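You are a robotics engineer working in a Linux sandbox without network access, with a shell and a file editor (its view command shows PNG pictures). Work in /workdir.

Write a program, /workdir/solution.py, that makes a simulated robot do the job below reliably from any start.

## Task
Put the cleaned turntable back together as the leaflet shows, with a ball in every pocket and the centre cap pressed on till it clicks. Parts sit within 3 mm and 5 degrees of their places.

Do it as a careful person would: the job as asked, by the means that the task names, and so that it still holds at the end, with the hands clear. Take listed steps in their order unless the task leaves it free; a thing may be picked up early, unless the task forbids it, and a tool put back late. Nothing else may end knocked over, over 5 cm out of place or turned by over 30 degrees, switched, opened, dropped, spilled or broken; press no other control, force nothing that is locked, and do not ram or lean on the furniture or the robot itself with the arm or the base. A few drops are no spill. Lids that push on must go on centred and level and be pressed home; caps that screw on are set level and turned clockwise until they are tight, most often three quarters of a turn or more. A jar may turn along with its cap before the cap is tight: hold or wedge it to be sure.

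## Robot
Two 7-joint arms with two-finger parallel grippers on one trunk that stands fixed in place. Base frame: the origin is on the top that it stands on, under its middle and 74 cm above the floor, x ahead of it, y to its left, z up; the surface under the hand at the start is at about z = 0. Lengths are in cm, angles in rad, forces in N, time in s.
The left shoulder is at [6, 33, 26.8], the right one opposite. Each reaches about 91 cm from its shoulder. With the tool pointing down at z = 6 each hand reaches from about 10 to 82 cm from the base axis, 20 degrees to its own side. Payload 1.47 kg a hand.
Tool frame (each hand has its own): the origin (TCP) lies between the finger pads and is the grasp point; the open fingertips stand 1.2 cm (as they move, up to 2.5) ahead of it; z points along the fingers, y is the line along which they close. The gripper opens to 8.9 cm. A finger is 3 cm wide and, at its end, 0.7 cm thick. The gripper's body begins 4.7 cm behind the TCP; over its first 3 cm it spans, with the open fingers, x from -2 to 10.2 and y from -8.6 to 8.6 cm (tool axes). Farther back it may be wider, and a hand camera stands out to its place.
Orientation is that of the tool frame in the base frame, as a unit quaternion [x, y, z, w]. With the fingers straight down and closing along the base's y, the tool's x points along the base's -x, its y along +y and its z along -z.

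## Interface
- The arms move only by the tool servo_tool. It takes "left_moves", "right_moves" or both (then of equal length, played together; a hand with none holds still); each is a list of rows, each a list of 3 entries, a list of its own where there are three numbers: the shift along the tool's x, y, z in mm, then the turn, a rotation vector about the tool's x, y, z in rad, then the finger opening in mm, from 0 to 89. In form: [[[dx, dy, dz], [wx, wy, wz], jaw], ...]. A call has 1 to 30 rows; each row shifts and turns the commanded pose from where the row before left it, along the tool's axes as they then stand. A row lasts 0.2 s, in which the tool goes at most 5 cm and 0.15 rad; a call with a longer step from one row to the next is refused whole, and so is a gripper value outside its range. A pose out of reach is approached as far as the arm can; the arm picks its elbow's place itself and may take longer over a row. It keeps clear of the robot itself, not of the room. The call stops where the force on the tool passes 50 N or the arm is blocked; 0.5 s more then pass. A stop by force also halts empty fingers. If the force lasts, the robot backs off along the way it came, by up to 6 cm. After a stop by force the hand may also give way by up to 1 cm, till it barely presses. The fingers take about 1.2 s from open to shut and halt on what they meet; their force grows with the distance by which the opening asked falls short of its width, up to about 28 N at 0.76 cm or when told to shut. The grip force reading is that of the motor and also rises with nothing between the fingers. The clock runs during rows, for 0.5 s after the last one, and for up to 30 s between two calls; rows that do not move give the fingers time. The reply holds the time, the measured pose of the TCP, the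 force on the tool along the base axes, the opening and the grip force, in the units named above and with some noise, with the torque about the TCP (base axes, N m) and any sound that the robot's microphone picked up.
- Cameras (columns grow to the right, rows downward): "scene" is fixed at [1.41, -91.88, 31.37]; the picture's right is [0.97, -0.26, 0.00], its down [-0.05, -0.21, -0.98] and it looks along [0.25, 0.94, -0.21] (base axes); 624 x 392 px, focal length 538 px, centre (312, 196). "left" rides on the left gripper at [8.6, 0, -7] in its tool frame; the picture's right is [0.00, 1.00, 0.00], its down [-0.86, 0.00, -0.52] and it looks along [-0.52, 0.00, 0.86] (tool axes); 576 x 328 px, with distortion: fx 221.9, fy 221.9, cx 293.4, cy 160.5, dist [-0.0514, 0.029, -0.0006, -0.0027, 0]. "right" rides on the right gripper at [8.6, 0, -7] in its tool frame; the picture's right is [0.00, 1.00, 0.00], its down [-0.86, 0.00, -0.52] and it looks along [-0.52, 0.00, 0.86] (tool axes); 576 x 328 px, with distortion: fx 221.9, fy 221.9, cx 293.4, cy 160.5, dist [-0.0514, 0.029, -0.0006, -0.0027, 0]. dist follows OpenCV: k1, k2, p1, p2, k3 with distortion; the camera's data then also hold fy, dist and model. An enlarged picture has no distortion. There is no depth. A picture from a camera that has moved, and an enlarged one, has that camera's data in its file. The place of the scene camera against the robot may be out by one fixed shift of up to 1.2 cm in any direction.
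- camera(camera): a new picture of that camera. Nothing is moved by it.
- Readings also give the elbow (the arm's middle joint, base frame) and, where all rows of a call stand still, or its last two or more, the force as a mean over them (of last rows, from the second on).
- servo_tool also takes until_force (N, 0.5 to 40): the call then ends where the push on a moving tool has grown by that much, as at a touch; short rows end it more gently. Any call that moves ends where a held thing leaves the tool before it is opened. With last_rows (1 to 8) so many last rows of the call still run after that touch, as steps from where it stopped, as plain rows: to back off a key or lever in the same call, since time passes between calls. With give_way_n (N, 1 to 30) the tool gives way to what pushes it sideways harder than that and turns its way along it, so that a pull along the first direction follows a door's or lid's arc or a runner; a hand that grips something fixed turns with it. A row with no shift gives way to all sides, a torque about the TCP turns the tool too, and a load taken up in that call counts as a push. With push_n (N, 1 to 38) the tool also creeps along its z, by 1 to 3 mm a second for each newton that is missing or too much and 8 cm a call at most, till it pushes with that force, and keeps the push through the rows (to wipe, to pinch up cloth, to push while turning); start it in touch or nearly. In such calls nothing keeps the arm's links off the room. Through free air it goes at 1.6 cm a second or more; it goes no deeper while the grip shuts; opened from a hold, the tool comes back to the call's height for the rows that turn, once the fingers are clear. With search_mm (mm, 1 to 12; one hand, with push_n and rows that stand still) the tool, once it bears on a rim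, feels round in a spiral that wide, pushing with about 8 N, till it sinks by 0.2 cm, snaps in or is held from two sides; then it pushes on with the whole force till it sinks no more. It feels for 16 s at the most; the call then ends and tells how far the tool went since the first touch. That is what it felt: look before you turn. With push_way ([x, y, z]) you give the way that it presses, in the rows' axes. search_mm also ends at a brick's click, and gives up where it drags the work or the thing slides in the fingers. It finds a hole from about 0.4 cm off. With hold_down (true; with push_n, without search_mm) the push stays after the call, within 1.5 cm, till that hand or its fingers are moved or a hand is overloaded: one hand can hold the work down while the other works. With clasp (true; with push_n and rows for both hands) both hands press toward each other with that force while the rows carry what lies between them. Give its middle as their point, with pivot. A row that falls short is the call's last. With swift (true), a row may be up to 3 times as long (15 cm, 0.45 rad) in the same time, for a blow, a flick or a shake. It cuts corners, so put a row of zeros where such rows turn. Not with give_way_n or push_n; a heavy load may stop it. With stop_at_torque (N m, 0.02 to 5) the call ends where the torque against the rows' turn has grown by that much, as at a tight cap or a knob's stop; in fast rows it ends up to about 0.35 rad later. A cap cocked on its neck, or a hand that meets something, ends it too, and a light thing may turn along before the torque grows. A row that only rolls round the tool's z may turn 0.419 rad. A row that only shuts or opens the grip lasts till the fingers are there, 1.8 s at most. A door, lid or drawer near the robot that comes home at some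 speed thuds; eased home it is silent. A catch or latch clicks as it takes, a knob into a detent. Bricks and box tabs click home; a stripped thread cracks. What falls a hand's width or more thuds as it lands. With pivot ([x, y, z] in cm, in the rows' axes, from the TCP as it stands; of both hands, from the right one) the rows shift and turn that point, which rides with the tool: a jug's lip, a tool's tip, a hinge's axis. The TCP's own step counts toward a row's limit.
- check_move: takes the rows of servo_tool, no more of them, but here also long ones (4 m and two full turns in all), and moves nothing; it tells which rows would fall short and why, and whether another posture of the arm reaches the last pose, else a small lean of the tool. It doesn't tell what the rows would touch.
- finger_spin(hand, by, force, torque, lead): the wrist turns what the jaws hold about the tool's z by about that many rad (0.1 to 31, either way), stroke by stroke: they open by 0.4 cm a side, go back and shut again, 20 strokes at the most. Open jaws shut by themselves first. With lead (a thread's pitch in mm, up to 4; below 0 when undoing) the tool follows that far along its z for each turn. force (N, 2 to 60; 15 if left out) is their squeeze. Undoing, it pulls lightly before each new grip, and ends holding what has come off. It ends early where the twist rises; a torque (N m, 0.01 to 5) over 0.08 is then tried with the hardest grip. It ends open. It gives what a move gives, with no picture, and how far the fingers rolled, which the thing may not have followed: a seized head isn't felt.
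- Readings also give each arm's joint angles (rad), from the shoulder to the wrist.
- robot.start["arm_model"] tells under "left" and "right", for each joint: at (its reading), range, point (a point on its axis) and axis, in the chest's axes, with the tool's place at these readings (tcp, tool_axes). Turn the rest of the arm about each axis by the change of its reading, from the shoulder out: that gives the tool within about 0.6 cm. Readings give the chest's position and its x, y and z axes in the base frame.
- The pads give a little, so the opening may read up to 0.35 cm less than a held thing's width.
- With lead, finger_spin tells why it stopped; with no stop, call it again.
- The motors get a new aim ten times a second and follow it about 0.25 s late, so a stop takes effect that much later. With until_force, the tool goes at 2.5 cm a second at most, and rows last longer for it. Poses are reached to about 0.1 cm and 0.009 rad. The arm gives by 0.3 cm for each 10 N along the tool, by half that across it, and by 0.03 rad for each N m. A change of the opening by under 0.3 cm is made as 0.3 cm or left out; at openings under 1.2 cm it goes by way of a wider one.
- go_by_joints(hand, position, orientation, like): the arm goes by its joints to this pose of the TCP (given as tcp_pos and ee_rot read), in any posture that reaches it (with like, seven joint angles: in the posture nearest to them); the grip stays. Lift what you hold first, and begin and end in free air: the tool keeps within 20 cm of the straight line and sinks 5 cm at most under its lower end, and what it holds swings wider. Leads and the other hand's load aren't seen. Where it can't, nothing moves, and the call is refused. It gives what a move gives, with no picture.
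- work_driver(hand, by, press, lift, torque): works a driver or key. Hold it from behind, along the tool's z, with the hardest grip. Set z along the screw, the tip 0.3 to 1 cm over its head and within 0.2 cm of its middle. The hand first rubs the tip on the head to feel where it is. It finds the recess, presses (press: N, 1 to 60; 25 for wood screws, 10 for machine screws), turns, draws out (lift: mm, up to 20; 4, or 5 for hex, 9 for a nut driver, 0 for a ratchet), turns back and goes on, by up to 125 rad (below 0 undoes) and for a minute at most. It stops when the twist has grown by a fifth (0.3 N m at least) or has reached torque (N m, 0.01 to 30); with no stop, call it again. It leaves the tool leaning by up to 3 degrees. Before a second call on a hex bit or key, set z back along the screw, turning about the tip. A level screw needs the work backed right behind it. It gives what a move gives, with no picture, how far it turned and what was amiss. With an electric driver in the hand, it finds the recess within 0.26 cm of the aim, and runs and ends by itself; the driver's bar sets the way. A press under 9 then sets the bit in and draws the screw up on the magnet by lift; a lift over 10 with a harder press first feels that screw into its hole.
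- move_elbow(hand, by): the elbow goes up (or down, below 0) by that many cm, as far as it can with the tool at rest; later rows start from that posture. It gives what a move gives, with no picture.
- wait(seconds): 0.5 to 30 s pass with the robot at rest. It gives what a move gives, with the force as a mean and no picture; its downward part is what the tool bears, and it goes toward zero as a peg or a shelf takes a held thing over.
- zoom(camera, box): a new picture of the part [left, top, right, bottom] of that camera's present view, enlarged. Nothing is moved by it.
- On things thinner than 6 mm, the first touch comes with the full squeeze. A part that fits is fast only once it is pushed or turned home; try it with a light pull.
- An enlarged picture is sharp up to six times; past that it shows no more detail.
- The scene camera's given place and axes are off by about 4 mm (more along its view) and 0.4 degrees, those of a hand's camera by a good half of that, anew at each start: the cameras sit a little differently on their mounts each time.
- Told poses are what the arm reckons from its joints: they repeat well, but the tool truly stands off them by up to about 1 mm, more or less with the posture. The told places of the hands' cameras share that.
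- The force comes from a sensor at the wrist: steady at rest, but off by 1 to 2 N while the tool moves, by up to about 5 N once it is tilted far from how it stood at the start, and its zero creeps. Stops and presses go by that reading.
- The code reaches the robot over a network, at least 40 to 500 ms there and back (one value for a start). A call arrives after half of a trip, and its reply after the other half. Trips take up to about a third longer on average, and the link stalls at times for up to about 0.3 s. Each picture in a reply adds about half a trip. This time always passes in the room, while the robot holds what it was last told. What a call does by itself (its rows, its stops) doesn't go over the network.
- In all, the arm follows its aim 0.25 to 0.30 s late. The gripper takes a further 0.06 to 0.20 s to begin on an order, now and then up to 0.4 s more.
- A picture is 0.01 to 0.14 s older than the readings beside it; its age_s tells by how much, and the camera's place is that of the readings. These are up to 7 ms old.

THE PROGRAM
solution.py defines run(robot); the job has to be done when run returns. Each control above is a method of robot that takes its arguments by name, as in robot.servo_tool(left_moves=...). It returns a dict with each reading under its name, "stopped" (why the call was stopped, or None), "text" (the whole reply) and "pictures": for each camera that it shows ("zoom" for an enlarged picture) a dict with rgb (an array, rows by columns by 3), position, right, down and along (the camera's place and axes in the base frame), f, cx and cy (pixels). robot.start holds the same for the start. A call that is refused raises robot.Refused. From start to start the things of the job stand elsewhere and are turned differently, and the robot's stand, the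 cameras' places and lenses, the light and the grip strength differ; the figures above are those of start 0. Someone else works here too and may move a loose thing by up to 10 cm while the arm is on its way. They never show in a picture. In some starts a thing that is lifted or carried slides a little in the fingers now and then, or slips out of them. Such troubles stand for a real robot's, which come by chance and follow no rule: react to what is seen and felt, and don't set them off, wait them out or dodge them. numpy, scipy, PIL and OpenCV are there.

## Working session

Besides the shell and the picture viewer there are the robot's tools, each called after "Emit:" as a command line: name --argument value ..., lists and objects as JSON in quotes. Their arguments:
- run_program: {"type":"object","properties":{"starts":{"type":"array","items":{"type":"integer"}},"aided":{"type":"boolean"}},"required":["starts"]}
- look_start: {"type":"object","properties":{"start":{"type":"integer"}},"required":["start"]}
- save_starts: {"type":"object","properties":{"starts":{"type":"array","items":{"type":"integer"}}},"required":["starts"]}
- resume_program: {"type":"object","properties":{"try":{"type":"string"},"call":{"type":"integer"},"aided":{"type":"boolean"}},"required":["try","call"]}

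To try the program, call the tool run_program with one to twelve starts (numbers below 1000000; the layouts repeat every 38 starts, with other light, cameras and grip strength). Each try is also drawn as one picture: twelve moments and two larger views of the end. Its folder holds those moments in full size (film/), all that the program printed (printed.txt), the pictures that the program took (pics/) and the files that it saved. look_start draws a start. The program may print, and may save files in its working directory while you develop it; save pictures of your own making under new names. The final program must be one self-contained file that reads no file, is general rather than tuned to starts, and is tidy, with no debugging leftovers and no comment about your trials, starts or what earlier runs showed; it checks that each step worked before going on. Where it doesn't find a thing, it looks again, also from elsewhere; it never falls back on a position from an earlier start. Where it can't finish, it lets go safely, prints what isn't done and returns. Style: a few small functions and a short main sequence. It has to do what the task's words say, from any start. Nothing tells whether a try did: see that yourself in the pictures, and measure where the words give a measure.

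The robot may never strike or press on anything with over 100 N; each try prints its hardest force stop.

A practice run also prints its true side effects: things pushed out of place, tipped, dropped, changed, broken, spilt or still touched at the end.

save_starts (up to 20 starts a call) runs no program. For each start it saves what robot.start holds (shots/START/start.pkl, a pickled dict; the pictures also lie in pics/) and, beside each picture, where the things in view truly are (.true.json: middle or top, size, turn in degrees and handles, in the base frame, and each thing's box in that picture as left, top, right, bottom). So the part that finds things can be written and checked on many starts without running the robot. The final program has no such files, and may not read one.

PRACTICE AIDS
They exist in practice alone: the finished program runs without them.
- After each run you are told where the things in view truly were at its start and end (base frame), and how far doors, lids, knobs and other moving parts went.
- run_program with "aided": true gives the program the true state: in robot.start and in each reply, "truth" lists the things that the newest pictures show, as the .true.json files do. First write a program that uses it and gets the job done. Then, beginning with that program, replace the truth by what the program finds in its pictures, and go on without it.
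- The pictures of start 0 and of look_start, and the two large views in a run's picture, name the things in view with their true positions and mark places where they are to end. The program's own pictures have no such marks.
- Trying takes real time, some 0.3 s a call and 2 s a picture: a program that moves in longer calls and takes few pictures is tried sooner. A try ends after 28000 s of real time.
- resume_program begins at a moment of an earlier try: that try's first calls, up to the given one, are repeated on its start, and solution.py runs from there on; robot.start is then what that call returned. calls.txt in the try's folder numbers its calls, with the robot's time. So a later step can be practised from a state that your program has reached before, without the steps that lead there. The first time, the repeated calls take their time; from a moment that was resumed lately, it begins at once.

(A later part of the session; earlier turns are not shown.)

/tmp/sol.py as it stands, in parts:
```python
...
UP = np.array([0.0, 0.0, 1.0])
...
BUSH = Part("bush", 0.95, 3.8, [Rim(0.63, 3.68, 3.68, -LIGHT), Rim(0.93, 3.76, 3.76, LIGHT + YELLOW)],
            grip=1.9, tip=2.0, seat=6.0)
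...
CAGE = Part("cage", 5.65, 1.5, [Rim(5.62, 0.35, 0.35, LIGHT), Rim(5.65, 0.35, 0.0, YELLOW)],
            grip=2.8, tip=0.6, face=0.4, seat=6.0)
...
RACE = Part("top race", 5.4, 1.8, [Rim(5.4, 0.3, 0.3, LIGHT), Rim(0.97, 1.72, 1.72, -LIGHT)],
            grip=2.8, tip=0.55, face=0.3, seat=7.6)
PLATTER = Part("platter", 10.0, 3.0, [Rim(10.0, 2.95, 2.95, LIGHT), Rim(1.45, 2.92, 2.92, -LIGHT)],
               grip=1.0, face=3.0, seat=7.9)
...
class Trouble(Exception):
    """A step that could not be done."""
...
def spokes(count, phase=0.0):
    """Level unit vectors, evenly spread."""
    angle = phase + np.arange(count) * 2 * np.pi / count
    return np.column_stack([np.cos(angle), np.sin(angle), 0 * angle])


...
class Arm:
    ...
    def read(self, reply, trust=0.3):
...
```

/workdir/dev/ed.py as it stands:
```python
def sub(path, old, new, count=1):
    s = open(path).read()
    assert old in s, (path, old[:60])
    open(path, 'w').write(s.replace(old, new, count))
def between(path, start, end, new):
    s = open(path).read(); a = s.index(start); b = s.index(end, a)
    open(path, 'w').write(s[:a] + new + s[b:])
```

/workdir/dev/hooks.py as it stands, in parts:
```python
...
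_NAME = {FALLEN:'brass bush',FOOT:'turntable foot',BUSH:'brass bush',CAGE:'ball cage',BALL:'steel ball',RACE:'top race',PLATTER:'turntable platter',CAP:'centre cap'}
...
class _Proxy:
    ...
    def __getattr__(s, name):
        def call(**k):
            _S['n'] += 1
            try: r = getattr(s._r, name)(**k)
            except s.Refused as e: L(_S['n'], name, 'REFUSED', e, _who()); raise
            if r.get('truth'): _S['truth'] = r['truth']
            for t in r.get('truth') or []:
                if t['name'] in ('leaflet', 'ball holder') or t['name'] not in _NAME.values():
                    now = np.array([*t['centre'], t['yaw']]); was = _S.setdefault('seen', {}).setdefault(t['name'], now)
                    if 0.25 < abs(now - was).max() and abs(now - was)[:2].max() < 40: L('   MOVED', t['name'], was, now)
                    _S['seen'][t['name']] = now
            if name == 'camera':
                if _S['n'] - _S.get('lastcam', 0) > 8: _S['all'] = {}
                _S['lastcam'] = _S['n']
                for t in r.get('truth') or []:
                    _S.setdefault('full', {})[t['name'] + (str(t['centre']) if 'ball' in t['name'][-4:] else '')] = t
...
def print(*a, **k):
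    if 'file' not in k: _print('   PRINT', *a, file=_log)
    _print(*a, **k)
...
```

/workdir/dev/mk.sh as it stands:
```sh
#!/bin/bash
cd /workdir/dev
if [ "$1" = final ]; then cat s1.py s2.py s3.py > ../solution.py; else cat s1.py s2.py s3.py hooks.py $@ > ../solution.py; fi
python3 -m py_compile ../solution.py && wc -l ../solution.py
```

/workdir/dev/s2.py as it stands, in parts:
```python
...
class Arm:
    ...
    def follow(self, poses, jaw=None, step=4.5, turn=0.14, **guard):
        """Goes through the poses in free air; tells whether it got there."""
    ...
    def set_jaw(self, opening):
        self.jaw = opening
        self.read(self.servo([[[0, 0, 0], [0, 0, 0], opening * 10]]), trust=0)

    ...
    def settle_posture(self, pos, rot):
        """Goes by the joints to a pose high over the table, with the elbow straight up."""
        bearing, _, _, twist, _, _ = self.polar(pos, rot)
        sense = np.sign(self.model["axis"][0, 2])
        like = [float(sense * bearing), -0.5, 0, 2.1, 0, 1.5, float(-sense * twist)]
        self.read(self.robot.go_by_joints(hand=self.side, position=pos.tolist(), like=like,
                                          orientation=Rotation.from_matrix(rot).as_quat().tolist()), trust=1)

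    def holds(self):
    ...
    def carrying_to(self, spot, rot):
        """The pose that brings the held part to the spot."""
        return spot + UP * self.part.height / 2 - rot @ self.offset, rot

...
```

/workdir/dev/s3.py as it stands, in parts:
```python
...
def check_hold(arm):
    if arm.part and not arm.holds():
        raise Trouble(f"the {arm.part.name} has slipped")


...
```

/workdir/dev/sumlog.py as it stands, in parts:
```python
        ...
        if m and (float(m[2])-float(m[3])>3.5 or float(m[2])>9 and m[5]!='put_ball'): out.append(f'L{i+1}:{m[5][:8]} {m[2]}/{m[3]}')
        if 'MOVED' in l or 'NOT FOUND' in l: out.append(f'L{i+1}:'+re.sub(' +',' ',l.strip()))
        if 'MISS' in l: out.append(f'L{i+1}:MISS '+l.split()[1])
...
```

```bash
cd /workdir/dev && python3 sumlog.py 041 | cut -c1-600; grep -n -B3 -A3 "passed its limit" ../runs/041_start119/log.txt | cut -c1-260; grep -c " wait\| t=.*follow" ../runs/041*/calls.txt; grep -c wait ../runs/041*/calls.txt
```

```text
041_start119 END 787.0 calls 397 pics chk0 press [(6, 28), (1, 9), (1, 8), (4, 20)] | L17:MOVED sugar rose [ 26.4 73.3 2.7 -90. ] [ 26.4 78.5 2.7 -90. ]; L19:MOVED sugar rose [ 26.4 78.5 2.7 -90. ] [ 26.4 73.3 2.7 -90. ]; L20:MOVED sugar rose [ 26.4 73.3 2.7 -90. ] [ 26.4 78.5 2.7 -90. ]; L22:MOVED sugar rose [ 26.4 78.5 2.7 -90. ] [ 26.4 73.3 2.7 -90. ]; L23:MOVED sugar rose [ 26.4 73.3 2.7 -90. ] [ 26.4 78.5 2.7 -90. ]; L25:MOVED sugar rose [ 26.4 78.5 2.7 -90. ] [ 26.4 73.3 2.7 -90. ]; L26:MOVED sugar rose [ 26.4 73.3 2.7 -90. ] [ 26.4 78.5 2.7 -90. ]; L28:MOVED sugar rose [ 26.4 78.5 2.7 -
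041_start125 END 738.3 calls 422 pics chk2 press [(6, 19), (1, 7), (1, 8), (5, 21)] | L17:MOVED sugar rose [ 21.4 78.3 2.7 -90. ] [ 21.4 83.5 2.7 -90. ]; L19:MOVED sugar rose [ 21.4 83.5 2.7 -90. ] [ 21.4 78.3 2.7 -90. ]; L20:MOVED sugar rose [ 21.4 78.3 2.7 -90. ] [ 21.4 83.5 2.7 -90. ]; L22:MOVED sugar rose [ 21.4 83.5 2.7 -90. ] [ 21.4 78.3 2.7 -90. ]; L23:MOVED sugar rose [ 21.4 78.3 2.7 -90. ] [ 21.4 83.5 2.7 -90. ]; L25:MOVED sugar rose [ 21.4 83.5 2.7 -90. ] [ 21.4 78.3 2.7 -90. ]; L26:MOVED sugar rose [ 21.4 78.3 2.7 -90. ] [ 21.4 83.5 2.7 -90. ]; L28:MOVED sugar rose [ 21.4 83.5 2.7 -
041_start129 END 891.0 calls 440 pics chk1 press [(6, 31), (1, 8), (1, 8), (5, 25)] | L17:MOVED sugar rose [ 26.4 73.3 2.7 -90. ] [ 26.4 78.5 2.7 -90. ]; L19:MOVED sugar rose [ 26.4 78.5 2.7 -90. ] [ 26.4 73.3 2.7 -90. ]; L20:MOVED sugar rose [ 26.4 73.3 2.7 -90. ] [ 26.4 78.5 2.7 -90. ]; L22:MOVED sugar rose [ 26.4 78.5 2.7 -90. ] [ 26.4 73.3 2.7 -90. ]; L23:MOVED sugar rose [ 26.4 73.3 2.7 -90. ] [ 26.4 78.5 2.7 -90. ]; L25:MOVED sugar rose [ 26.4 78.5 2.7 -90. ] [ 26.4 73.3 2.7 -90. ]; L26:MOVED sugar rose [ 26.4 73.3 2.7 -90. ] [ 26.4 78.5 2.7 -90. ]; L27:MOVED cake candle [ 31.6 73.3 5. -
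041_start133 END 836.3 calls 455 pics chk26 press [(7, 37), (1, 10), (1, 8), (4, 20)] | L4:MOVED cake candle [ 31.6 73.3 5. -90. ] [ 31.6 78.5 5. -90. ]; L6:MOVED cake candle [ 31.6 78.5 5. -90. ] [ 31.6 73.3 5. -90. ]; L7:MOVED cake candle [ 31.6 73.3 5. -90. ] [ 31.6 78.5 5. -90. ]; L8:MOVED cake candle [ 31.6 78.5 5. -90. ] [ 31.6 73.3 5. -90. ]; L9:MOVED cake candle [ 31.6 73.3 5. -90. ] [ 31.6 78.5 5. -90. ]; L11:MOVED cake candle [ 31.6 78.5 5. -90. ] [ 31.6 73.3 5. -90. ]; L12:MOVED cake candle [ 31.6 73.3 5. -90. ] [ 31.6 78.5 5. -90. ]; L13:MOVED cake candle [ 31.6 78.5 5. -90. ] [ 31
041_start135 END 886.9 calls 436 pics chk1 press [(9, 20), (1, 8), (1, 9), (4, 22)] | L9:MOVED cake candle [ 26.6 73.3 5. -90. ] [ 31.8 78.5 5. -90. ]; L11:MOVED cake candle [ 31.8 78.5 5. -90. ] [ 26.6 73.3 5. -90. ]; L12:MOVED cake candle [ 26.6 73.3 5. -90. ] [ 31.8 78.5 5. -90. ]; L20:MOVED sugar rose [ 21.4 73.3 2.7 -90. ] [ 21.4 78.5 2.7 -90. ]; L21:MOVED cake candle [ 31.8 78.5 5. -90. ] [ 26.6 73.3 5. -90. ]; L23:MOVED sugar rose [ 21.4 78.5 2.7 -90. ] [ 21.4 73.3 2.7 -90. ]; L24:MOVED sugar rose [ 21.4 73.3 2.7 -90. ] [ 21.4 78.5 2.7 -90. ]; L26:MOVED sugar rose [ 21.4 78.5 2.7 -90. ]
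041_start138 END 822.9 calls 420 pics chk3 press [(7, 34), (1, 8), (1, 8), (4, 20)] | L17:MOVED cake candle [ 21.6 73.3 5. -90. ] [ 21.6 78.5 5. -90. ]; L18:MOVED sugar rose [ 16.4 73.3 2.7 -90. ] [ 16.4 78.5 2.7 -90. ]; L20:MOVED cake candle [ 21.6 78.5 5. -90. ] [ 21.6 73.3 5. -90. ]; L21:MOVED sugar rose [ 16.4 78.5 2.7 -90. ] [ 16.4 73.3 2.7 -90. ]; L22:MOVED cake candle [ 21.6 73.3 5. -90. ] [ 21.6 78.5 5. -90. ]; L23:MOVED sugar rose [ 16.4 73.3 2.7 -90. ] [ 16.4 78.5 2.7 -90. ]; L25:MOVED cake candle [ 21.6 78.5 5. -90. ] [ 21.6 73.3 5. -90. ]; L26:MOVED sugar rose [ 16.4 78.5 2.7 -90. 
041_start143 END 766.4 calls 416 pics chk0 press [(4, 26), (1, 8), (1, 8), (3, 21)] | L17:MOVED sugar rose [ 26.4 83.3 2.7 -90. ] [ 26.4 88.5 2.7 -90. ]; L19:MOVED sugar rose [ 26.4 88.5 2.7 -90. ] [ 26.4 83.3 2.7 -90. ]; L20:MOVED sugar rose [ 26.4 83.3 2.7 -90. ] [ 26.4 88.5 2.7 -90. ]; L22:MOVED sugar rose [ 26.4 88.5 2.7 -90. ] [ 26.4 83.3 2.7 -90. ]; L23:MOVED sugar rose [ 26.4 83.3 2.7 -90. ] [ 26.4 88.5 2.7 -90. ]; L25:MOVED sugar rose [ 26.4 88.5 2.7 -90. ] [ 26.4 83.3 2.7 -90. ]; L26:MOVED sugar rose [ 26.4 83.3 2.7 -90. ] [ 26.4 88.5 2.7 -90. ]; L28:MOVED sugar rose [ 26.4 88.5 2.7 -
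041_start144 END 722.7 calls 416 pics chk8 press [(5, 26), (1, 7), (1, 8), (5, 24)] | L17:MOVED cake candle [ 21.6 73.3 5. -90. ] [ 21.6 78.5 5. -90. ]; L19:MOVED cake candle [ 21.6 78.5 5. -90. ] [ 21.6 73.3 5. -90. ]; L20:MOVED cake candle [ 21.6 73.3 5. -90. ] [ 21.6 78.5 5. -90. ]; L22:MOVED cake candle [ 21.6 78.5 5. -90. ] [ 21.6 73.3 5. -90. ]; L23:MOVED cake candle [ 21.6 73.3 5. -90. ] [ 21.6 78.5 5. -90. ]; L25:MOVED cake candle [ 21.6 78.5 5. -90. ] [ 21.6 73.3 5. -90. ]; L26:MOVED cake candle [ 21.6 73.3 5. -90. ] [ 21.6 78.5 5. -90. ]; L28:MOVED cake candle [ 21.6 78.5 5. -90. ] [
041_start146 END 788.4 calls 423 pics chk2 press [(5, 26), (1, 7), (1, 8), (3, 22)] | L4:MOVED cake candle [ 26.6 78.3 5. -90. ] [ 31.8 83.5 5. -90. ]; L6:MOVED cake candle [ 31.8 83.5 5. -90. ] [ 26.6 78.3 5. -90. ]; L7:MOVED cake candle [ 26.6 78.3 5. -90. ] [ 31.8 83.5 5. -90. ]; L8:MOVED cake candle [ 31.8 83.5 5. -90. ] [ 26.6 78.3 5. -90. ]; L9:MOVED cake candle [ 26.6 78.3 5. -90. ] [ 31.8 83.5 5. -90. ]; L11:MOVED cake candle [ 31.8 83.5 5. -90. ] [ 26.6 78.3 5. -90. ]; L12:MOVED cake candle [ 26.6 78.3 5. -90. ] [ 31.8 83.5 5. -90. ]; L13:MOVED cake candle [ 31.8 83.5 5. -90. ] [ 26.6
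041_start149 END 890.4 calls 400 pics chk0 press [(10, 20), (1, 6), (1, 8), (4, 20)] | L4:MOVED cake candle [ 31.6 68.3 5. -90. ] [ 31.6 73.5 5. -90. ]; L6:MOVED cake candle [ 31.6 73.5 5. -90. ] [ 31.6 68.3 5. -90. ]; L7:MOVED cake candle [ 31.6 68.3 5. -90. ] [ 31.6 73.5 5. -90. ]; L8:MOVED cake candle [ 31.6 73.5 5. -90. ] [ 31.6 68.3 5. -90. ]; L9:MOVED cake candle [ 31.6 68.3 5. -90. ] [ 31.6 73.5 5. -90. ]; L11:MOVED cake candle [ 31.6 73.5 5. -90. ] [ 31.6 68.3 5. -90. ]; L12:MOVED cake candle [ 31.6 68.3 5. -90. ] [ 31.6 73.5 5. -90. ]; L13:MOVED cake candle [ 31.6 73.5 5. -90. ] [ 31.
041_start154 END 851.0 calls 412 pics chk1 press [(6, 26), (1, 8), (1, 8), (4, 21)] | L17:MOVED cake candle [ 31.8 83.5 5. -90. ] [ 26.6 78.3 5. -90. ]; L18:MOVED sugar rose [ 21.4 78.3 2.7 -90. ] [ 21.4 83.5 2.7 -90. ]; L20:MOVED sugar rose [ 21.4 83.5 2.7 -90. ] [ 21.4 78.3 2.7 -90. ]; L21:MOVED sugar rose [ 21.4 78.3 2.7 -90. ] [ 21.4 83.5 2.7 -90. ]; L23:MOVED sugar rose [ 21.4 83.5 2.7 -90. ] [ 21.4 78.3 2.7 -90. ]; L24:MOVED sugar rose [ 21.4 78.3 2.7 -90. ] [ 21.4 83.5 2.7 -90. ]; L26:MOVED sugar rose [ 21.4 83.5 2.7 -90. ] [ 21.4 78.3 2.7 -90. ]; L27:MOVED sugar rose [ 21.4 78.3 2.7 -9
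041_start180 END 943.5 calls 498 pics chk19 press [(9, 20), (1, 9), (1, 9), (4, 19)] | 74:stopped in row 6 (left hand): the held thing left the tool ; L81: the bush has slipped.; pl[-0.2 -0.2  0.6]; search@13.61
158-110 t=252.4 l [33.74, 7.05, 11.87] F [-0.4, 1.5, 21.5] w 3.68 g 3.3 push<press_home<check_seat<mount  
159-111 t=257.9 l [33.76, 7.07, 11.81] F [1.1, 0.1, 24.2] w 3.71 g 4.0 push<press_home<check_seat<mount  
160-112 t=263.3 l [33.79, 7.02, 9.6] F [-0.5, 1.8, 27.9] w 3.78 g 5.8 push<press_home<check_seat<mount  
161:113 t=268.6 l [33.82, 7.08, 8.88] F [-1.6, 1.9, 5.7] w 3.46 g 0.0 push<press_home<check_seat<mount stopped in row 23 (left hand): the force on the tool passed its limit at 58 N (the readings are from after the stop) 
162-114 t=270.0 l [33.82, 7.13, 10.71] F [0.0, -0.3, -0.1] w 4.74 g 0.1 shift<press_home<check_seat<mount  
163-117 t=273.2 l [31.47, 10.49, 17.92] F [0.5, -0.2, 0.0] w 7.04 g 0.0 go<approach<approach<inspect<count_balls<mount  
164-   WAY left cost 0.0 best 0.0 polar [-0.29  0.    0.  ] inspect
../runs/041_start119/calls.txt:1
../runs/041_start125/calls.txt:2
../runs/041_start129/calls.txt:2
../runs/041_start133/calls.txt:2
../runs/041_start135/calls.txt:2
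../runs/041_start138/calls.txt:2
../runs/041_start143/calls.txt:2
../runs/041_start144/calls.txt:2
../runs/041_start146/calls.txt:2
../runs/041_start149/calls.txt:2
../runs/041_start154/calls.txt:2
../runs/041_start180/calls.txt:2
../runs/041_start119/calls.txt:1
../runs/041_start125/calls.txt:2
../runs/041_start129/calls.txt:2
../runs/041_start133/calls.txt:2
../runs/041_start135/calls.txt:2
../runs/041_start138/calls.txt:2
../runs/041_start143/calls.txt:2
../runs/041_start144/calls.txt:2
../runs/041_start146/calls.txt:2
../runs/041_start149/calls.txt:2
../runs/041_start154/calls.txt:2
../runs/041_start180/calls.txt:2
```

```bash
cd /workdir/dev && python3 - <<'EOF'
from ed import *
sub('hooks.py',"if t['name'] in ('leaflet', 'ball holder') or t['name'] not in _NAME.values():","if t['name'] in ('leaflet', 'ball holder', 'decoration block', 'chocolate brownie'):")
sub('sumlog.py',"if 'MOVED' in l or","if re.search('MOVED (leaf|ball|deco|choc)',l) or")
EOF
python3 sumlog.py 041 | cut -c1-420; sed -n 152,161p ../runs/041_start119/log.txt | cut -c1-150; grep -h "passed its limit" ../runs/0[234]*/log.txt | sed -E 's/.* g [0-9.]+ ([a-z_<]+).* at ([0-9]+) N.*/\1 \2/' | sort | uniq -c | sort -k3 -n | tail -30; grep -B1 " wait" ../runs/041_start125/calls.txt
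```

```text
041_start119 END 787.0 calls 397 pics chk0 press [(6, 28), (1, 9), (1, 8), (4, 20)] | 113:stopped in row 23 (left hand): the force on the tool passed its limit ; pl[ 0.  -0.3  0.7]
041_start125 END 738.3 calls 422 pics chk2 press [(6, 19), (1, 7), (1, 8), (5, 21)] | pl[ 0.4 -0.2  1. ]; search@13.36
041_start129 END 891.0 calls 440 pics chk1 press [(6, 31), (1, 8), (1, 8), (5, 25)] | pl[ 0.  -0.2  0.7]; L498: the fingers did not close on the centre 
041_start133 END 836.3 calls 455 pics chk26 press [(7, 37), (1, 10), (1, 8), (4, 20)] | 112:stopped in row 16 (right hand): the held thing left the tool ; L247: the cage has slipped.; pl[-0.1 -0.2  0.6]; SLID centre cap [-0.05  0.02 -0.09] t4
041_start135 END 886.9 calls 436 pics chk1 press [(9, 20), (1, 8), (1, 9), (4, 22)] | pl[ 0.2 -0.3  0.6]
041_start138 END 822.9 calls 420 pics chk3 press [(7, 34), (1, 8), (1, 8), (4, 20)] | search@10.48; pl[-0.1 -0.2  0.7]
041_start143 END 766.4 calls 416 pics chk0 press [(4, 26), (1, 8), (1, 8), (3, 21)] | pl[ 0.1 -0.2  1. ]
041_start144 END 722.7 calls 416 pics chk8 press [(5, 26), (1, 7), (1, 8), (5, 24)] | L225:hover_ov 9.2/9.2; pl[ 0.3 -0.2  0.6]
041_start146 END 788.4 calls 423 pics chk2 press [(5, 26), (1, 7), (1, 8), (3, 22)] | search@10.42; search@10.62; pl[-0.1 -0.2  0.7]
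041_start149 END 890.4 calls 400 pics chk0 press [(10, 20), (1, 6), (1, 8), (4, 20)] | search@10.42; pl[ 0.1 -0.2  0.8]
041_start154 END 851.0 calls 412 pics chk1 press [(6, 26), (1, 8), (1, 8), (4, 21)] | search@10.36; pl[-0.  -0.2  0.6]
041_start180 END 943.5 calls 498 pics chk19 press [(9, 20), (1, 9), (1, 9), (4, 19)] | 74:stopped in row 6 (left hand): the held thing left the tool ; L81: the bush has slipped.; pl[-0.2 -0.2  0.6]; search@13.61
105 t=231.8 l [33.61, 7.03, 15.4] F [-0.1, 0.1, 0.2] w 3.87 g 0.1 go<approach<approach<press_home<check_seat<mount  
   WAY left cost 0.0 best 0.0 polar [-0.26  0.    0.  ] press_home
106 t=232.8 l [33.59, 7.04, 15.39] F [0.1, -0.1, 0.1] w 3.87 g 0.1 set_jaw<press_home<check_seat<mount  
107 t=236.1 l [33.62, 7.08, 12.39] F [0.0, -0.2, 0.1] w 3.87 g 0.1 feel<press_home<check_seat<mount stopped in row 13 (left hand): TOUCH 
108 t=241.6 l [33.69, 7.02, 12.26] F [-1.2, 1.1, 8.9] w 3.87 g 0.3 push<press_home<check_seat<mount  
109 t=247.0 l [33.67, 7.04, 12.14] F [-0.6, -0.6, 12.2] w 3.9 g 1.6 push<press_home<check_seat<mount  
110 t=252.4 l [33.74, 7.05, 11.87] F [-0.4, 1.5, 21.5] w 3.68 g 3.3 push<press_home<check_seat<mount  
111 t=257.9 l [33.76, 7.07, 11.81] F [1.1, 0.1, 24.2] w 3.71 g 4.0 push<press_home<check_seat<mount  
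112 t=263.3 l [33.79, 7.02, 9.6] F [-0.5, 1.8, 27.9] w 3.78 g 5.8 push<press_home<check_seat<mount  
113 t=268.6 l [33.82, 7.08, 8.88] F [-1.6, 1.9, 5.7] w 3.46 g 0.0 push<press_home<check_seat<mount stopped in row 23 (left hand): the force on the too
      2 go<approach<approach<hover_over<pick<put_ball<mount 50
      1 go<approach<approach<hover_over<pick<put_ball<mount 52
      1 approach<put_platter<mount 53
      1 push<press_home<check_seat<mount 58
      1 go<approach<approach<hover_over<pick<put_ball<mount 60
      1 go<approach<approach<hover_over<pick<put_ball<mount 61
      1 go<approach<approach<put_ball<mount 64
      1 go<approach<approach<hover_over<pick<put_ball<mount 66
      1 approach<set_down<let_go 67
      1 go<approach<approach<hover_over<pick<put_ball<mount 67
      1 go<approach<approach<hover_over<pick<put_ball<mount 71
      1 go<approach<approach<hover_over<pick<put_ball<mount 73
      1 approach<set_down<let_go 76
109 229.9 s servo_tool
110 231.4 s wait
--
416 728.1 s servo_tool
417 729.6 s wait
```

```bash
cd /workdir/dev && cat > w11.py <<'EOF'
import glob,re,numpy as np
seen=set()
for f in sorted(glob.glob('/workdir/runs/0[234]*/log.txt')):
    L=open(f).read().split('\n'); t=open(f).read(); m=re.search(r'SURVEY \[(.*?)\]',t)
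    if not m: continue
    ax=np.array(m[1].split(),float)
    for i,l in enumerate(L):
        if 'left the tool' in l:
            p=np.array(re.search(r'\[(.*?)\]',l)[1].split(','),float)
            pr=next((x for x in L[i:] if 'PRINT' in x),'')[23:45]; key=f.split('start')[1].split('/')[0]
            name=[w for w in ('bush','cage','race','platter','cap','ball') if w in pr]
            tr=next((x for x in L[i:] if 'TRUTH' in x),''); w=re.findall(r"\('%s(\(.*?\))', (\d+)\)"%name[0],tr) if name else ''
            if (key,pr) in seen: continue
            seen.add((key,pr))
            print(f.split('/')[3],name,'r=%.1f z=%.1f'%(np.linalg.norm((p-ax)[:2]),p[2]),re.search(r'g \S+ (\S+)',l)[1][:28],[(round(np.linalg.norm(np.array(eval(a))[:2]-ax[:2]),1),eval(a)[2],b) for a,b in w][:2])
EOF
python3 w11.py; ls -d ../runs/0[234]* | sed 's/.*start//' | sort -u | wc -l
```

```text
022_start0 ['cap'] r=0.6 z=9.0 shift<press_home<check_seat< []
022_start17 ['race'] r=0.0 z=9.4 shift<press_home<check_seat< []
022_start5 ['platter'] r=0.7 z=9.0 shift<press_home<check_seat< []
022_start9 [] r=0.4 z=9.6 shift<press_home<check_seat< []
024_start2 ['cage'] r=3.9 z=16.0 go<approach<put_on<mount [(np.float64(13.1), 0.7, '0')]
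024_start2 [] r=0.2 z=9.0 shift<press_home<check_seat< []
026_start14 [] r=0.6 z=9.3 shift<press_home<check_seat< []
026_start17 [] r=0.1 z=9.1 shift<press_home<check_seat< []
026_start19 [] r=0.5 z=9.0 shift<press_home<check_seat< []
026_start2 [] r=0.6 z=8.9 shift<press_home<check_seat< []
026_start22 ['ball'] r=0.1 z=9.0 shift<press_home<check_seat< [(np.float64(17.9), 0.8, '0'), (np.float64(4.3), 6.8, '14')]
026_start28 [] r=0.5 z=8.9 shift<press_home<check_seat< []
026_start33 [] r=0.4 z=9.8 shift<press_home<check_seat< []
026_start7 [] r=0.7 z=9.0 shift<press_home<check_seat< []
028_start28 ['race'] r=10.2 z=12.1 go<approach<approach<put_on< [(np.float64(13.0), 0.9, '0')]
029_start41 [] r=8.8 z=27.5 park<let_go []
029_start42 ['bush'] r=6.5 z=12.1 go<approach<approach<put_on< [(np.float64(15.2), 1.0, '90')]
029_start51 [] r=0.3 z=11.7 push<press_home<check_seat<m []
031_start64 [] r=13.1 z=10.4 go []
034_start58 ['bush'] r=30.3 z=4.6 go<approach<approach<set_dow [(np.float64(27.6), 0.9, '90')]
036_start65 ['cage'] r=34.6 z=4.7 go<approach<approach<set_dow [(np.float64(12.8), 1.2, '5')]
039_start105 [] r=0.1 z=12.1 push<press_home<check_seat<m []
039_start87 ['ball'] r=0.1 z=12.0 push<press_home<check_seat<m [(np.float64(34.7), 0.8, '0'), (np.float64(4.1), 6.8, '9')]
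039_start99 [] r=0.1 z=11.5 push<press_home<check_seat<m []
040_start112 ['race'] r=20.9 z=4.5 go<approach<approach<put_on< [(np.float64(20.9), 0.9, '0')]
040_start114 ['race'] r=14.9 z=11.1 go<approach<approach<put_on< [(np.float64(16.5), 0.9, '0')]
041_start133 ['cage'] r=18.4 z=9.9 go<approach<approach<put_on< [(np.float64(21.2), 0.7, '0')]
041_start180 ['bush'] r=10.4 z=10.4 go<approach<approach<put_on< [(np.float64(12.2), 1.9, '0')]
71
```

```bash
cd /workdir/dev && python3 - <<'EOF'
from ed import *
sub('s2.py','''        self.read(self.robot.go_by_joints(hand=self.side, position=pos.tolist(), like=like,
                                          orientation=Rotation.from_matrix(rot).as_quat().tolist()), trust=1)
''','''        with contextlib.suppress(self.robot.Refused):
            self.read(self.robot.go_by_joints(hand=self.side, position=pos.tolist(), like=like,
                                              orientation=Rotation.from_matrix(rot).as_quat().tolist()), trust=1)
''')
sub('s2.py','"""Goes by the joints to a pose high over the table, with the elbow straight up."""','"""Goes by the joints to a pose high over the table, with the elbow straight up, if there is such a way."""')
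EOF
cat > drop.py <<'EOF'

_slide_on, _dropped = slide_on, set()
def slide_on(bench, arm):
    part = arm.part
    if part in (BUSH, CAGE, RACE) and part not in _dropped:
        _dropped.add(part); rng = np.random.default_rng(int(abs(arm.tcp[0]) * 1e4) % 100000)
        off = spokes(1, rng.uniform(0, 6.28))[0] * rng.uniform(1.5, 9)
        arm.follow([arm.carrying_to(bench.axis + off + UP * 12.8, arm.rot)], step=2)
        L('   FORCED DROP', part.name, off)
        arm.set_jaw(part.grip + 0.6); arm.set_jaw(0); check_hold(arm)
    return _slide_on(bench, arm)
_persist = persist
def persist(bench, step, part):
    if part is PLATTER: raise Trouble('the test ends here')
    return _persist(bench, step, part)
EOF
./mk.sh drop.py
```

```text
1307 ../solution.py
```

Emit:
run_program --starts '[152,153,155,156,158,159,160,161]' --aided true

```text
start 152: the program ran to its end; ended at 2214 s after 2697 calls; force stops 0; side effects: none; picture: runs/042_start152/film.png
truly, at the start (base frame, cm): brass bush middle [13.5, -14.4, 1.9], turned -151.0 degrees; ball cage middle [25.7, -36.4, 0.7], turned 119.0 degrees; steel ball middle [36.5, -23.6, 0.8], turned -98.0 degrees; steel ball middle [50.3, -30.9, 0.8], turned -175.0 degrees; steel ball middle [45.9, -20.1, 0.8], turned 18.0 degrees; steel ball middle [49.2, -6.8, 0.8], turned 15.0 degrees; steel ball middle [49.1, -25.2, 0.8], turned 95.0 degrees; steel ball middle [32.8, -25.4, 0.8], turned -85.0 degrees; steel ball middle [48.7, -16.3, 0.8], turned -133.0 degrees; steel ball middle [20.5, -9.4, 0.8], turned 110.0 degrees; top race middle [43.7, 5.3, 0.9], turned -107.0 degrees; turntable platter middle [22.9, 10.5, 1.5], turned 14.0 degrees; centre cap middle [19.0, -19.9, 0.6], turned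 165.0 degrees; leaflet middle [63.5, -13.0, 13.3], turned -90.0 degrees; turntable foot middle [33.6, -13.0, 5.3], turned -90.0 degrees; ball holder middle [42.1, -38.5, 0.7], turned -90.0 degrees
truly, at the end (base frame, cm): brass bush middle [33.6, -13.0, 7.9], turned -151.0 degrees; ball cage middle [33.6, -13.0, 6.7], turned 158.0 degrees; steel ball middle [32.2, -16.8, 6.8], turned -87.0 degrees; steel ball middle [35.3, -16.8, 6.8], turned -105.0 degrees; steel ball middle [29.7, -11.5, 6.8], turned 46.0 degrees; steel ball middle [37.6, -11.4, 6.8], turned -139.0 degrees; steel ball middle [37.6, -14.6, 6.8], turned -147.0 degrees; steel ball middle [29.6, -14.6, 6.8], turned 25.0 degrees; steel ball middle [52.9, -16.8, 0.8], turned -97.0 degrees; steel ball middle [32.0, -9.2, 6.8], turned 88.0 degrees; top race middle [43.7, 5.3, 0.9], turned -107.0 degrees; turntable platter middle [22.9, 10.5, 1.5], turned 14.0 degrees; centre cap middle [19.0, -19.9, 0.6], turned 165.0 degrees; sugar rose middle [26.4, 58.5, 2.7], turned -90.0 degrees; sugar rose middle [31.6, 63.7, 2.7], turned -90.0 degrees; cake candle middle [31.6, 58.5, 5.0], turned -90.0 degrees
Once more, as the bush has slipped.
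Once more, as the left arm was stopped on its way.
Once more, as the fingers do not get down round the fallen bush.
Once more, as the fingers do not get down round the fallen bush.
Once more, as the fallen bush has to be laid where there is more room first.
Once more, as the cage has slipped.
Once more, as the cage has to be laid flat first.
Once more, as the ball is not where it was seen.
Once more, as the left arm was stopped on its way.
Once more, as the ball is not where it was seen.
Once more, as there is no way for a hand to get where it is needed.
Once more, as there is no way for a hand to get where it is needed.
Once more, as there is no way for a hand to get where it is needed.
Once more, as no more pockets are filled than before.
Stopped, as the left arm was stopped on its way. Not mounted: ball, top race, platter, centre cap

start 153: the program ran to its end; ended at 2133 s after 3031 calls; force stops 0; side effects: none; picture: runs/042_start153/film.png
truly, at the start (base frame, cm): brass bush middle [35.7, 17.7, 1.9], turned 47.0 degrees; ball cage middle [24.5, -34.1, 0.7], turned 145.0 degrees; steel ball middle [51.5, -27.0, 0.8], turned -44.0 degrees; steel ball middle [40.2, 8.2, 0.8], turned 8.0 degrees; steel ball middle [22.9, -4.0, 0.8], turned 115.0 degrees; steel ball middle [17.1, -21.1, 0.8], turned 21.0 degrees; steel ball middle [50.5, -5.4, 0.8], turned -166.0 degrees; steel ball middle [22.7, -23.3, 0.8], turned 5.0 degrees; steel ball middle [42.7, -44.8, 0.8], turned -90.0 degrees; steel ball middle [48.4, -11.9, 0.8], turned -123.0 degrees; top race middle [23.1, 14.6, 0.9], turned -24.0 degrees; turntable platter middle [35.5, 35.3, 1.5], turned -6.0 degrees; centre cap middle [30.5, -18.1, 0.6], turned 58.0 degrees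; leaflet middle [63.5, -3.0, 13.3], turned -90.0 degrees; ball holder middle [42.1, -28.5, 0.7], turned -90.0 degrees; turntable foot middle [33.6, -3.0, 5.3], turned -90.0 degrees
truly, at the end (base frame, cm): brass bush middle [33.6, -3.0, 7.9], turned 152.0 degrees; ball cage middle [33.6, -3.0, 6.8], turned -169.0 degrees; steel ball middle [34.4, -7.2, 6.8], turned 17.0 degrees; steel ball middle [68.7, 69.9, 0.8], turned -55.0 degrees; steel ball middle [32.7, 1.2, 6.8], turned 37.0 degrees; steel ball middle [30.2, -0.6, 6.8], turned -62.0 degrees; steel ball middle [37.8, -2.1, 6.8], turned 25.0 degrees; steel ball middle [29.6, -3.8, 6.8], turned 30.0 degrees; steel ball middle [31.3, -6.4, 6.8], turned -17.0 degrees; steel ball middle [37.2, -5.2, 6.8], turned -139.0 degrees; top race middle [23.1, 14.6, 0.9], turned -24.0 degrees; turntable platter middle [35.5, 35.3, 1.5], turned -6.0 degrees; centre cap middle [30.5, -18.1, 0.6], turned 58.0 degrees; sugar rose middle [26.4, 68.5, 2.7], turned -90.0 degrees; sugar rose middle [26.4, 63.3, 2.7], turned -90.0 degrees; cake candle middle [31.6, 68.5, 5.0], turned -90.0 degrees
Once more, as the bush has slipped.
Once more, as the cage has slipped.
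Once more, as the cage has to be laid flat first.
Once more, as there is no way for a hand to get where it is needed.
Once more, as the left arm was stopped on its way.
Once more, as no more pockets are filled than before.
Once more, as there is no way for a hand to get where it is needed.
Once more, as there is no way for a hand to get where it is needed.
Once more, as the left arm was stopped on its way.
Once more, as no more pockets are filled than before.
Stopped, as there is no way for a hand to get where it is needed. Not mounted: ball, top race, platter, centre cap

start 155: the program ran to its end; ended at 709 s after 299 calls; force stops 0; side effects: none; picture: runs/042_start155/film.png
truly, at the start (base frame, cm): brass bush middle [50.5, -8.5, 1.9], turned 34.0 degrees; ball cage middle [22.5, -16.2, 0.7], turned 80.0 degrees; steel ball middle [35.2, -22.9, 0.8], turned -96.0 degrees; steel ball middle [32.4, -7.0, 0.8], turned 55.0 degrees; steel ball middle [33.4, 0.8, 0.8], turned -59.0 degrees; steel ball middle [43.4, 5.2, 0.8], turned 64.0 degrees; steel ball middle [49.7, 20.5, 0.8], turned -153.0 degrees; steel ball middle [41.7, -24.7, 0.8], turned -68.0 degrees; steel ball middle [57.1, -14.6, 0.8], turned 115.0 degrees; top race middle [45.2, 33.5, 0.9], turned -80.0 degrees; turntable platter middle [24.6, 44.7, 1.5], turned -180.0 degrees; centre cap middle [16.8, 21.4, 0.6], turned 78.0 degrees; ball holder middle [42.1, -8.5, 0.7], turned -90.0 degrees; turntable foot middle [33.6, 17.0, 5.3], turned -90.0 degrees; leaflet middle [63.5, 17.0, 13.3], turned -90.0 degrees
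truly, at the end (base frame, cm): brass bush middle [32.2, 19.2, 7.9], turned 54.0 degrees; ball cage middle [22.5, -16.2, 0.7], turned 80.0 degrees; steel ball middle [43.4, 5.2, 0.8], turned 64.0 degrees; steel ball middle [49.7, 20.5, 0.8], turned -153.0 degrees; steel ball middle [21.5, 3.8, 0.8], turned -177.0 degrees; steel ball middle [57.1, -14.6, 0.8], turned 115.0 degrees; top race middle [45.2, 33.5, 0.9], turned -80.0 degrees; turntable platter middle [24.6, 44.7, 1.5], turned -180.0 degrees; centre cap middle [16.8, 21.4, 0.6], turned 78.0 degrees; sugar rose middle [26.4, 83.3, 2.7], turned -90.0 degrees; cake candle middle [31.6, 83.3, 5.0], turned -90.0 degrees; sugar rose middle [26.4, 88.5, 2.7], turned -90.0 degrees; cake candle middle [31.6, 88.5, 5.0], turned -90.0 degrees; heart topper middle [36.8, 83.3, 5.4], turned -90.0 degrees; decoration block middle [31.6, 88.5, 1.5], turned -90.0 degrees; cake candle middle [36.8, 88.5, 5.0], turned -90.0 degrees
Once more, as the bush has slipped.
Once more, as the bush is not seen on the spindle.
Once more, as the bush is not seen on the spindle.
Once more, as the bush is not seen on the spindle.
Once more, as the bush is not seen on the spindle.
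Once more, as the bush is not seen on the spindle.
Once more, as the bush is not seen on the spindle.
Stopped, as the bush is not seen on the spindle. Not mounted: bush, cage, ball, top race, platter, centre cap

start 156: the program ran to its end; ended at 1050 s after 451 calls; force stops 0; side effects: none; picture: runs/042_start156/film.png
truly, at the start (base frame, cm): brass bush middle [35.4, 6.7, 1.9], turned -75.0 degrees; ball cage middle [16.3, -0.6, 0.7], turned -78.0 degrees; steel ball middle [46.6, -23.2, 0.8], turned 115.0 degrees; steel ball middle [57.3, -10.3, 0.8], turned -163.0 degrees; steel ball middle [46.8, 7.3, 0.8], turned -122.0 degrees; steel ball middle [20.1, -12.8, 0.8], turned -116.0 degrees; steel ball middle [50.7, -9.1, 0.8], turned 119.0 degrees; steel ball middle [52.9, -15.2, 0.8], turned 136.0 degrees; steel ball middle [20.2, 12.8, 0.8], turned -66.0 degrees; steel ball middle [23.3, -16.5, 0.8], turned -27.0 degrees; top race middle [44.6, 31.5, 0.9], turned -90.0 degrees; turntable platter middle [23.3, 53.3, 1.5], turned 123.0 degrees; centre cap middle [51.2, 42.9, 0.6], turned 123.0 degrees; ball holder middle [42.1, -8.5, 0.7], turned -90.0 degrees; turntable foot middle [33.6, 17.0, 5.3], turned -90.0 degrees; leaflet middle [63.5, 17.0, 13.3], turned -90.0 degrees
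truly, at the end (base frame, cm): brass bush middle [33.6, 17.0, 7.9], turned 16.0 degrees; ball cage middle [31.9, -5.0, 0.7], turned 47.0 degrees; steel ball middle [46.6, -23.2, 0.8], turned 115.0 degrees; steel ball middle [57.3, -10.3, 0.8], turned -163.0 degrees; steel ball middle [46.8, 7.3, 0.8], turned -122.0 degrees; steel ball middle [20.1, -12.8, 0.8], turned -116.0 degrees; steel ball middle [50.7, -9.1, 0.8], turned 119.0 degrees; steel ball middle [52.9, -15.2, 0.8], turned 136.0 degrees; steel ball middle [20.2, 12.8, 0.8], turned -66.0 degrees; steel ball middle [23.3, -16.5, 0.8], turned -27.0 degrees; top race middle [44.6, 31.5, 0.9], turned -90.0 degrees; turntable platter middle [23.3, 53.3, 1.5], turned 123.0 degrees; centre cap middle [51.2, 42.9, 0.6], turned 123.0 degrees; sugar rose middle [26.4, 83.3, 2.7], turned -90.0 degrees; cake candle middle [31.6, 83.3, 5.0], turned -90.0 degrees; sugar rose middle [26.4, 88.5, 2.7], turned -90.0 degrees
Once more, as the bush has slipped.
Once more, as the fallen bush has to be laid where there is more room first.
Once more, as the cage has slipped.
Once more, as the fingers did not close on the cage.
Once more, as the fingers did not close on the cage.
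Once more, as the cage is not where it was seen.
Once more, as the cage is not felt at its seat.
Once more, as the fingers did not close on the cage.
Once more, as the cage is not where it was seen.
Stopped, as the cage is not felt at its seat. Not mounted: cage, ball, top race, platter, centre cap

start 158: the program ran to its end; ended at 1236 s after 612 calls; force stops 0; side effects: none; picture: runs/042_start158/film.png
truly, at the start (base frame, cm): ball cage middle [23.5, -52.1, 0.7], turned 8.0 degrees; steel ball middle [39.6, -33.6, 0.8], turned 11.0 degrees; steel ball middle [33.7, -42.8, 0.8], turned -43.0 degrees; steel ball middle [29.3, -36.3, 0.8], turned 88.0 degrees; steel ball middle [53.2, -48.2, 0.8], turned -87.0 degrees; steel ball middle [49.6, -27.7, 0.8], turned 137.0 degrees; steel ball middle [46.6, -20.1, 0.8], turned 16.0 degrees; steel ball middle [53.3, -56.1, 0.8], turned -75.0 degrees; top race middle [44.6, -8.5, 0.9], turned -90.0 degrees; turntable platter middle [21.0, 6.8, 1.5], turned 38.0 degrees; centre cap middle [49.5, 2.8, 0.6], turned -143.0 degrees; ball holder middle [42.1, -48.5, 0.7], turned -90.0 degrees; leaflet middle [62.7, -22.2, 13.3], turned -88.0 degrees; turntable foot middle [33.6, -23.0, 5.3], turned -90.0 degrees
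truly, at the end (base frame, cm): brass bush middle [33.6, -23.0, 7.9], turned 151.0 degrees; ball cage middle [33.7, -23.0, 6.7], turned 119.0 degrees; steel ball middle [35.7, -26.5, 6.8], turned 19.0 degrees; steel ball middle [32.4, -27.1, 6.8], turned 80.0 degrees; steel ball middle [30.0, -24.9, 6.8], turned 4.0 degrees; steel ball middle [37.3, -21.0, 6.8], turned -126.0 degrees; steel ball middle [37.8, -24.1, 6.8], turned -64.0 degrees; top race middle [33.6, -23.0, 8.5], turned -117.0 degrees; turntable platter middle [21.0, 6.8, 1.5], turned 38.0 degrees; centre cap middle [49.5, 2.8, 0.6], turned -143.0 degrees; sugar rose middle [31.6, 53.7, 2.7], turned -90.0 degrees; sugar rose middle [26.4, 48.5, 2.7], turned -90.0 degrees; cake candle middle [31.6, 48.5, 5.0], turned -90.0 degrees; cake candle middle [36.8, 53.7, 5.0], turned -90.0 degrees
Once more, as the bush has slipped.
Once more, as the cage has slipped.
Once more, as the fingers did not close on the cage.
Once more, as the ball is not where it was seen.
Once more, as the top race has slipped.
Once more, as the top race has to be laid flat first.
Stopped, as the test ends here. Not mounted: platter, centre cap

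start 159: the program ran to its end; ended at 739 s after 293 calls; force stops 0; side effects: none; picture: runs/042_start159/film.png
truly, at the start (base frame, cm): brass bush middle [50.6, -21.1, 1.9], turned -135.0 degrees; ball cage middle [18.7, -21.2, 0.7], turned -73.0 degrees; steel ball middle [47.5, 12.3, 0.8], turned 10.0 degrees; steel ball middle [45.5, 0.1, 0.8], turned 59.0 degrees; steel ball middle [41.1, -4.2, 0.8], turned 134.0 degrees; steel ball middle [35.8, -4.4, 0.8], turned -43.0 degrees; steel ball middle [50.3, 16.3, 0.8], turned 69.0 degrees; steel ball middle [47.5, -3.9, 0.8], turned 70.0 degrees; steel ball middle [47.6, 8.1, 0.8], turned -108.0 degrees; top race middle [40.4, 24.9, 0.9], turned -74.0 degrees; turntable platter middle [41.8, 50.3, 1.5], turned -142.0 degrees; centre cap middle [21.9, 18.3, 0.6], turned -46.0 degrees; ball holder middle [42.1, -18.5, 0.7], turned -90.0 degrees; turntable foot middle [33.6, 7.0, 5.3], turned -90.0 degrees; leaflet middle [63.1, 5.9, 13.3], turned -90.0 degrees
truly, at the end (base frame, cm): brass bush middle [37.2, 8.1, 7.0], turned -140.0 degrees; ball cage middle [18.7, -21.2, 0.7], turned -73.0 degrees; steel ball middle [18.8, 4.7, 0.8], turned 114.0 degrees; steel ball middle [47.5, 12.3, 0.8], turned 10.0 degrees; steel ball middle [45.5, 0.1, 0.8], turned 59.0 degrees; steel ball middle [41.1, -4.2, 0.8], turned 134.0 degrees; steel ball middle [35.8, -4.4, 0.8], turned -43.0 degrees; steel ball middle [50.3, 16.3, 0.8], turned 69.0 degrees; steel ball middle [47.5, -3.9, 0.8], turned 70.0 degrees; steel ball middle [47.6, 8.1, 0.8], turned -108.0 degrees; top race middle [40.4, 24.9, 0.9], turned -74.0 degrees; turntable platter middle [41.8, 50.3, 1.5], turned -142.0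 degrees; centre cap middle [21.9, 18.3, 0.6], turned -46.0 degrees; sugar rose middle [26.4, 73.3, 2.7], turned -90.0 degrees; sugar rose middle [26.4, 78.5, 2.7], turned -90.0 degrees; cake candle middle [31.6, 73.3, 5.0], turned -90.0 degrees
Once more, as the bush has slipped.
Once more, as the bush is not seen on the spindle.
Once more, as the bush is not seen on the spindle.
Once more, as the bush is not seen on the spindle.
Once more, as the bush is not seen on the spindle.
Once more, as the bush is not seen on the spindle.
Once more, as the bush is not seen on the spindle.
Stopped, as the bush is not seen on the spindle. Not mounted: bush, cage, ball, top race, platter, centre cap

start 160: the program ran to its end; ended at 865 s after 349 calls; force stops 0; side effects: none; picture: runs/042_start160/film.png
truly, at the start (base frame, cm): brass bush middle [14.6, 23.6, 1.9], turned -102.0 degrees; ball cage middle [19.9, -13.5, 0.7], turned 98.0 degrees; steel ball middle [31.9, -2.0, 0.8], turned 160.0 degrees; steel ball middle [28.4, 3.5, 0.8], turned -133.0 degrees; steel ball middle [54.6, -13.2, 0.8], turned 70.0 degrees; steel ball middle [43.9, 14.4, 0.8], turned 138.0 degrees; steel ball middle [59.5, -6.6, 0.8], turned 0.0 degrees; steel ball middle [33.4, -20.9, 0.8], turned -54.0 degrees; steel ball middle [37.2, 6.1, 0.8], turned -88.0 degrees; steel ball middle [39.5, -22.2, 0.8], turned 90.0 degrees; top race middle [41.4, 34.8, 0.9], turned -66.0 degrees; turntable platter middle [39.4, 58.7, 1.5], turned 21.0 degrees; centre cap middle [22.8, 20.0, 0.6], turned -86.0 degrees; ball holder middle [42.1, -8.5, 0.7], turned -90.0 degrees; turntable foot middle [33.6, 17.0, 5.3], turned -90.0 degrees; leaflet middle [62.0, 21.7, 13.3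], turned -92.0 degrees
truly, at the end (base frame, cm): brass bush middle [32.9, 21.5, 7.9], turned -139.0 degrees; ball cage middle [19.9, -13.5, 0.7], turned 98.0 degrees; steel ball middle [31.9, -2.0, 0.8], turned 160.0 degrees; steel ball middle [28.4, 3.5, 0.8], turned -133.0 degrees; steel ball middle [54.6, -13.2, 0.8], turned 70.0 degrees; steel ball middle [43.9, 14.4, 0.8], turned 138.0 degrees; steel ball middle [59.5, -6.6, 0.8], turned 0.0 degrees; steel ball middle [37.2, 6.1, 0.8], turned -88.0 degrees; top race middle [41.4, 34.8, 0.9], turned -66.0 degrees; turntable platter middle [39.4, 58.7, 1.5], turned 21.0 degrees; centre cap middle [22.8, 20.0, 0.6], turned -86.0 degrees; sugar rose middle [26.4, 83.3, 2.7], turned -90.0 degrees; cake candle middle [31.6, 83.3, 5.0], turned -90.0 degrees; sugar rose middle [26.4, 88.5, 2.7], turned -90.0 degrees; heart topper middle [36.8, 83.3, 5.4], turned -90.0 degrees; decoration block middle [31.6, 88.5, 1.5], turned -90.0 degrees
Once more, as the bush has slipped.
Once more, as the bush has slipped.
Once more, as the bush is not seen on the spindle.
Once more, as the bush is not seen on the spindle.
Once more, as the bush is not seen on the spindle.
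Once more, as the bush is not seen on the spindle.
Once more, as the bush is not seen on the spindle.
Stopped, as the bush is not seen on the spindle. Not mounted: bush, cage, ball, top race, platter, centre cap

start 161: the program ran to its end; ended at 779 s after 331 calls; force stops 0; side effects: none; picture: runs/042_start161/film.png
truly, at the start (base frame, cm): brass bush middle [34.2, -6.1, 1.9], turned -129.0 degrees; ball cage middle [10.1, -16.9, 0.7], turned 84.0 degrees; steel ball middle [27.6, -8.9, 0.8], turned 100.0 degrees; steel ball middle [45.0, -1.9, 0.8], turned 149.0 degrees; steel ball middle [17.2, 9.0, 0.8], turned 75.0 degrees; steel ball middle [31.3, -31.0, 0.8], turned -178.0 degrees; steel ball middle [45.0, 3.8, 0.8], turned -34.0 degrees; steel ball middle [61.2, -19.4, 0.8], turned 77.0 degrees; steel ball middle [21.8, -25.8, 0.8], turned 10.0 degrees; steel ball middle [49.8, -8.4, 0.8], turned -101.0 degrees; top race middle [41.9, 22.2, 0.9], turned -93.0 degrees; turntable platter middle [42.0, 43.0, 1.5], turned 100.0 degrees; centre cap middle [11.7, 4.9, 0.6], turned -25.0 degrees; turntable foot middle [33.6, 7.0, 5.3], turned -90.0 degrees; leaflet middle [63.5, 7.0, 13.3], turned -90.0 degrees; ball holder middle [42.1, -18.5, 0.7], turned -90.0 degrees
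truly, at the end (base frame, cm): brass bush middle [14.4, -13.6, 1.4], turned 132.0 degrees; ball cage middle [10.1, -16.9, 0.7], turned 84.0 degrees; steel ball middle [27.6, -8.9, 0.8], turned 100.0 degrees; steel ball middle [45.0, -1.9, 0.8], turned 149.0 degrees; steel ball middle [17.2, 9.0, 0.8], turned 75.0 degrees; steel ball middle [31.3, -31.0, 0.8], turned -178.0 degrees; steel ball middle [45.0, 3.8, 0.8], turned -34.0 degrees; steel ball middle [61.2, -19.4, 0.8], turned 77.0 degrees; steel ball middle [21.8, -25.8, 0.8], turned 10.0 degrees; steel ball middle [49.8, -8.4, 0.8], turned -101.0 degrees; top race middle [41.9, 22.2, 0.9], turned -93.0 degrees; turntable platter middle [42.0, 43.0, 1.5], turned 100.0 degrees; centre cap middle [11.7, 4.9, 0.6], turned -25.0 degrees; sugar rose middle [26.4, 73.3, 2.7], turned -90.0 degrees; sugar rose middle [26.4, 78.5, 2.7], turned -90.0 degrees; cake candle middle [31.6, 73.3, 5.0], turned -90.0 degrees
Once more, as the bush has slipped.
Once more, as the bush has slipped.
Once more, as the bush is not seen on the spindle.
Once more, as the bush is not seen on the spindle.
Once more, as the bush is not seen on the spindle.
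Once more, as the bush is not seen on the spindle.
Once more, as the bush is not seen on the spindle.
Stopped, as the bush is not seen on the spindle. Not mounted: bush, cage, ball, top race, platter, centre cap
```

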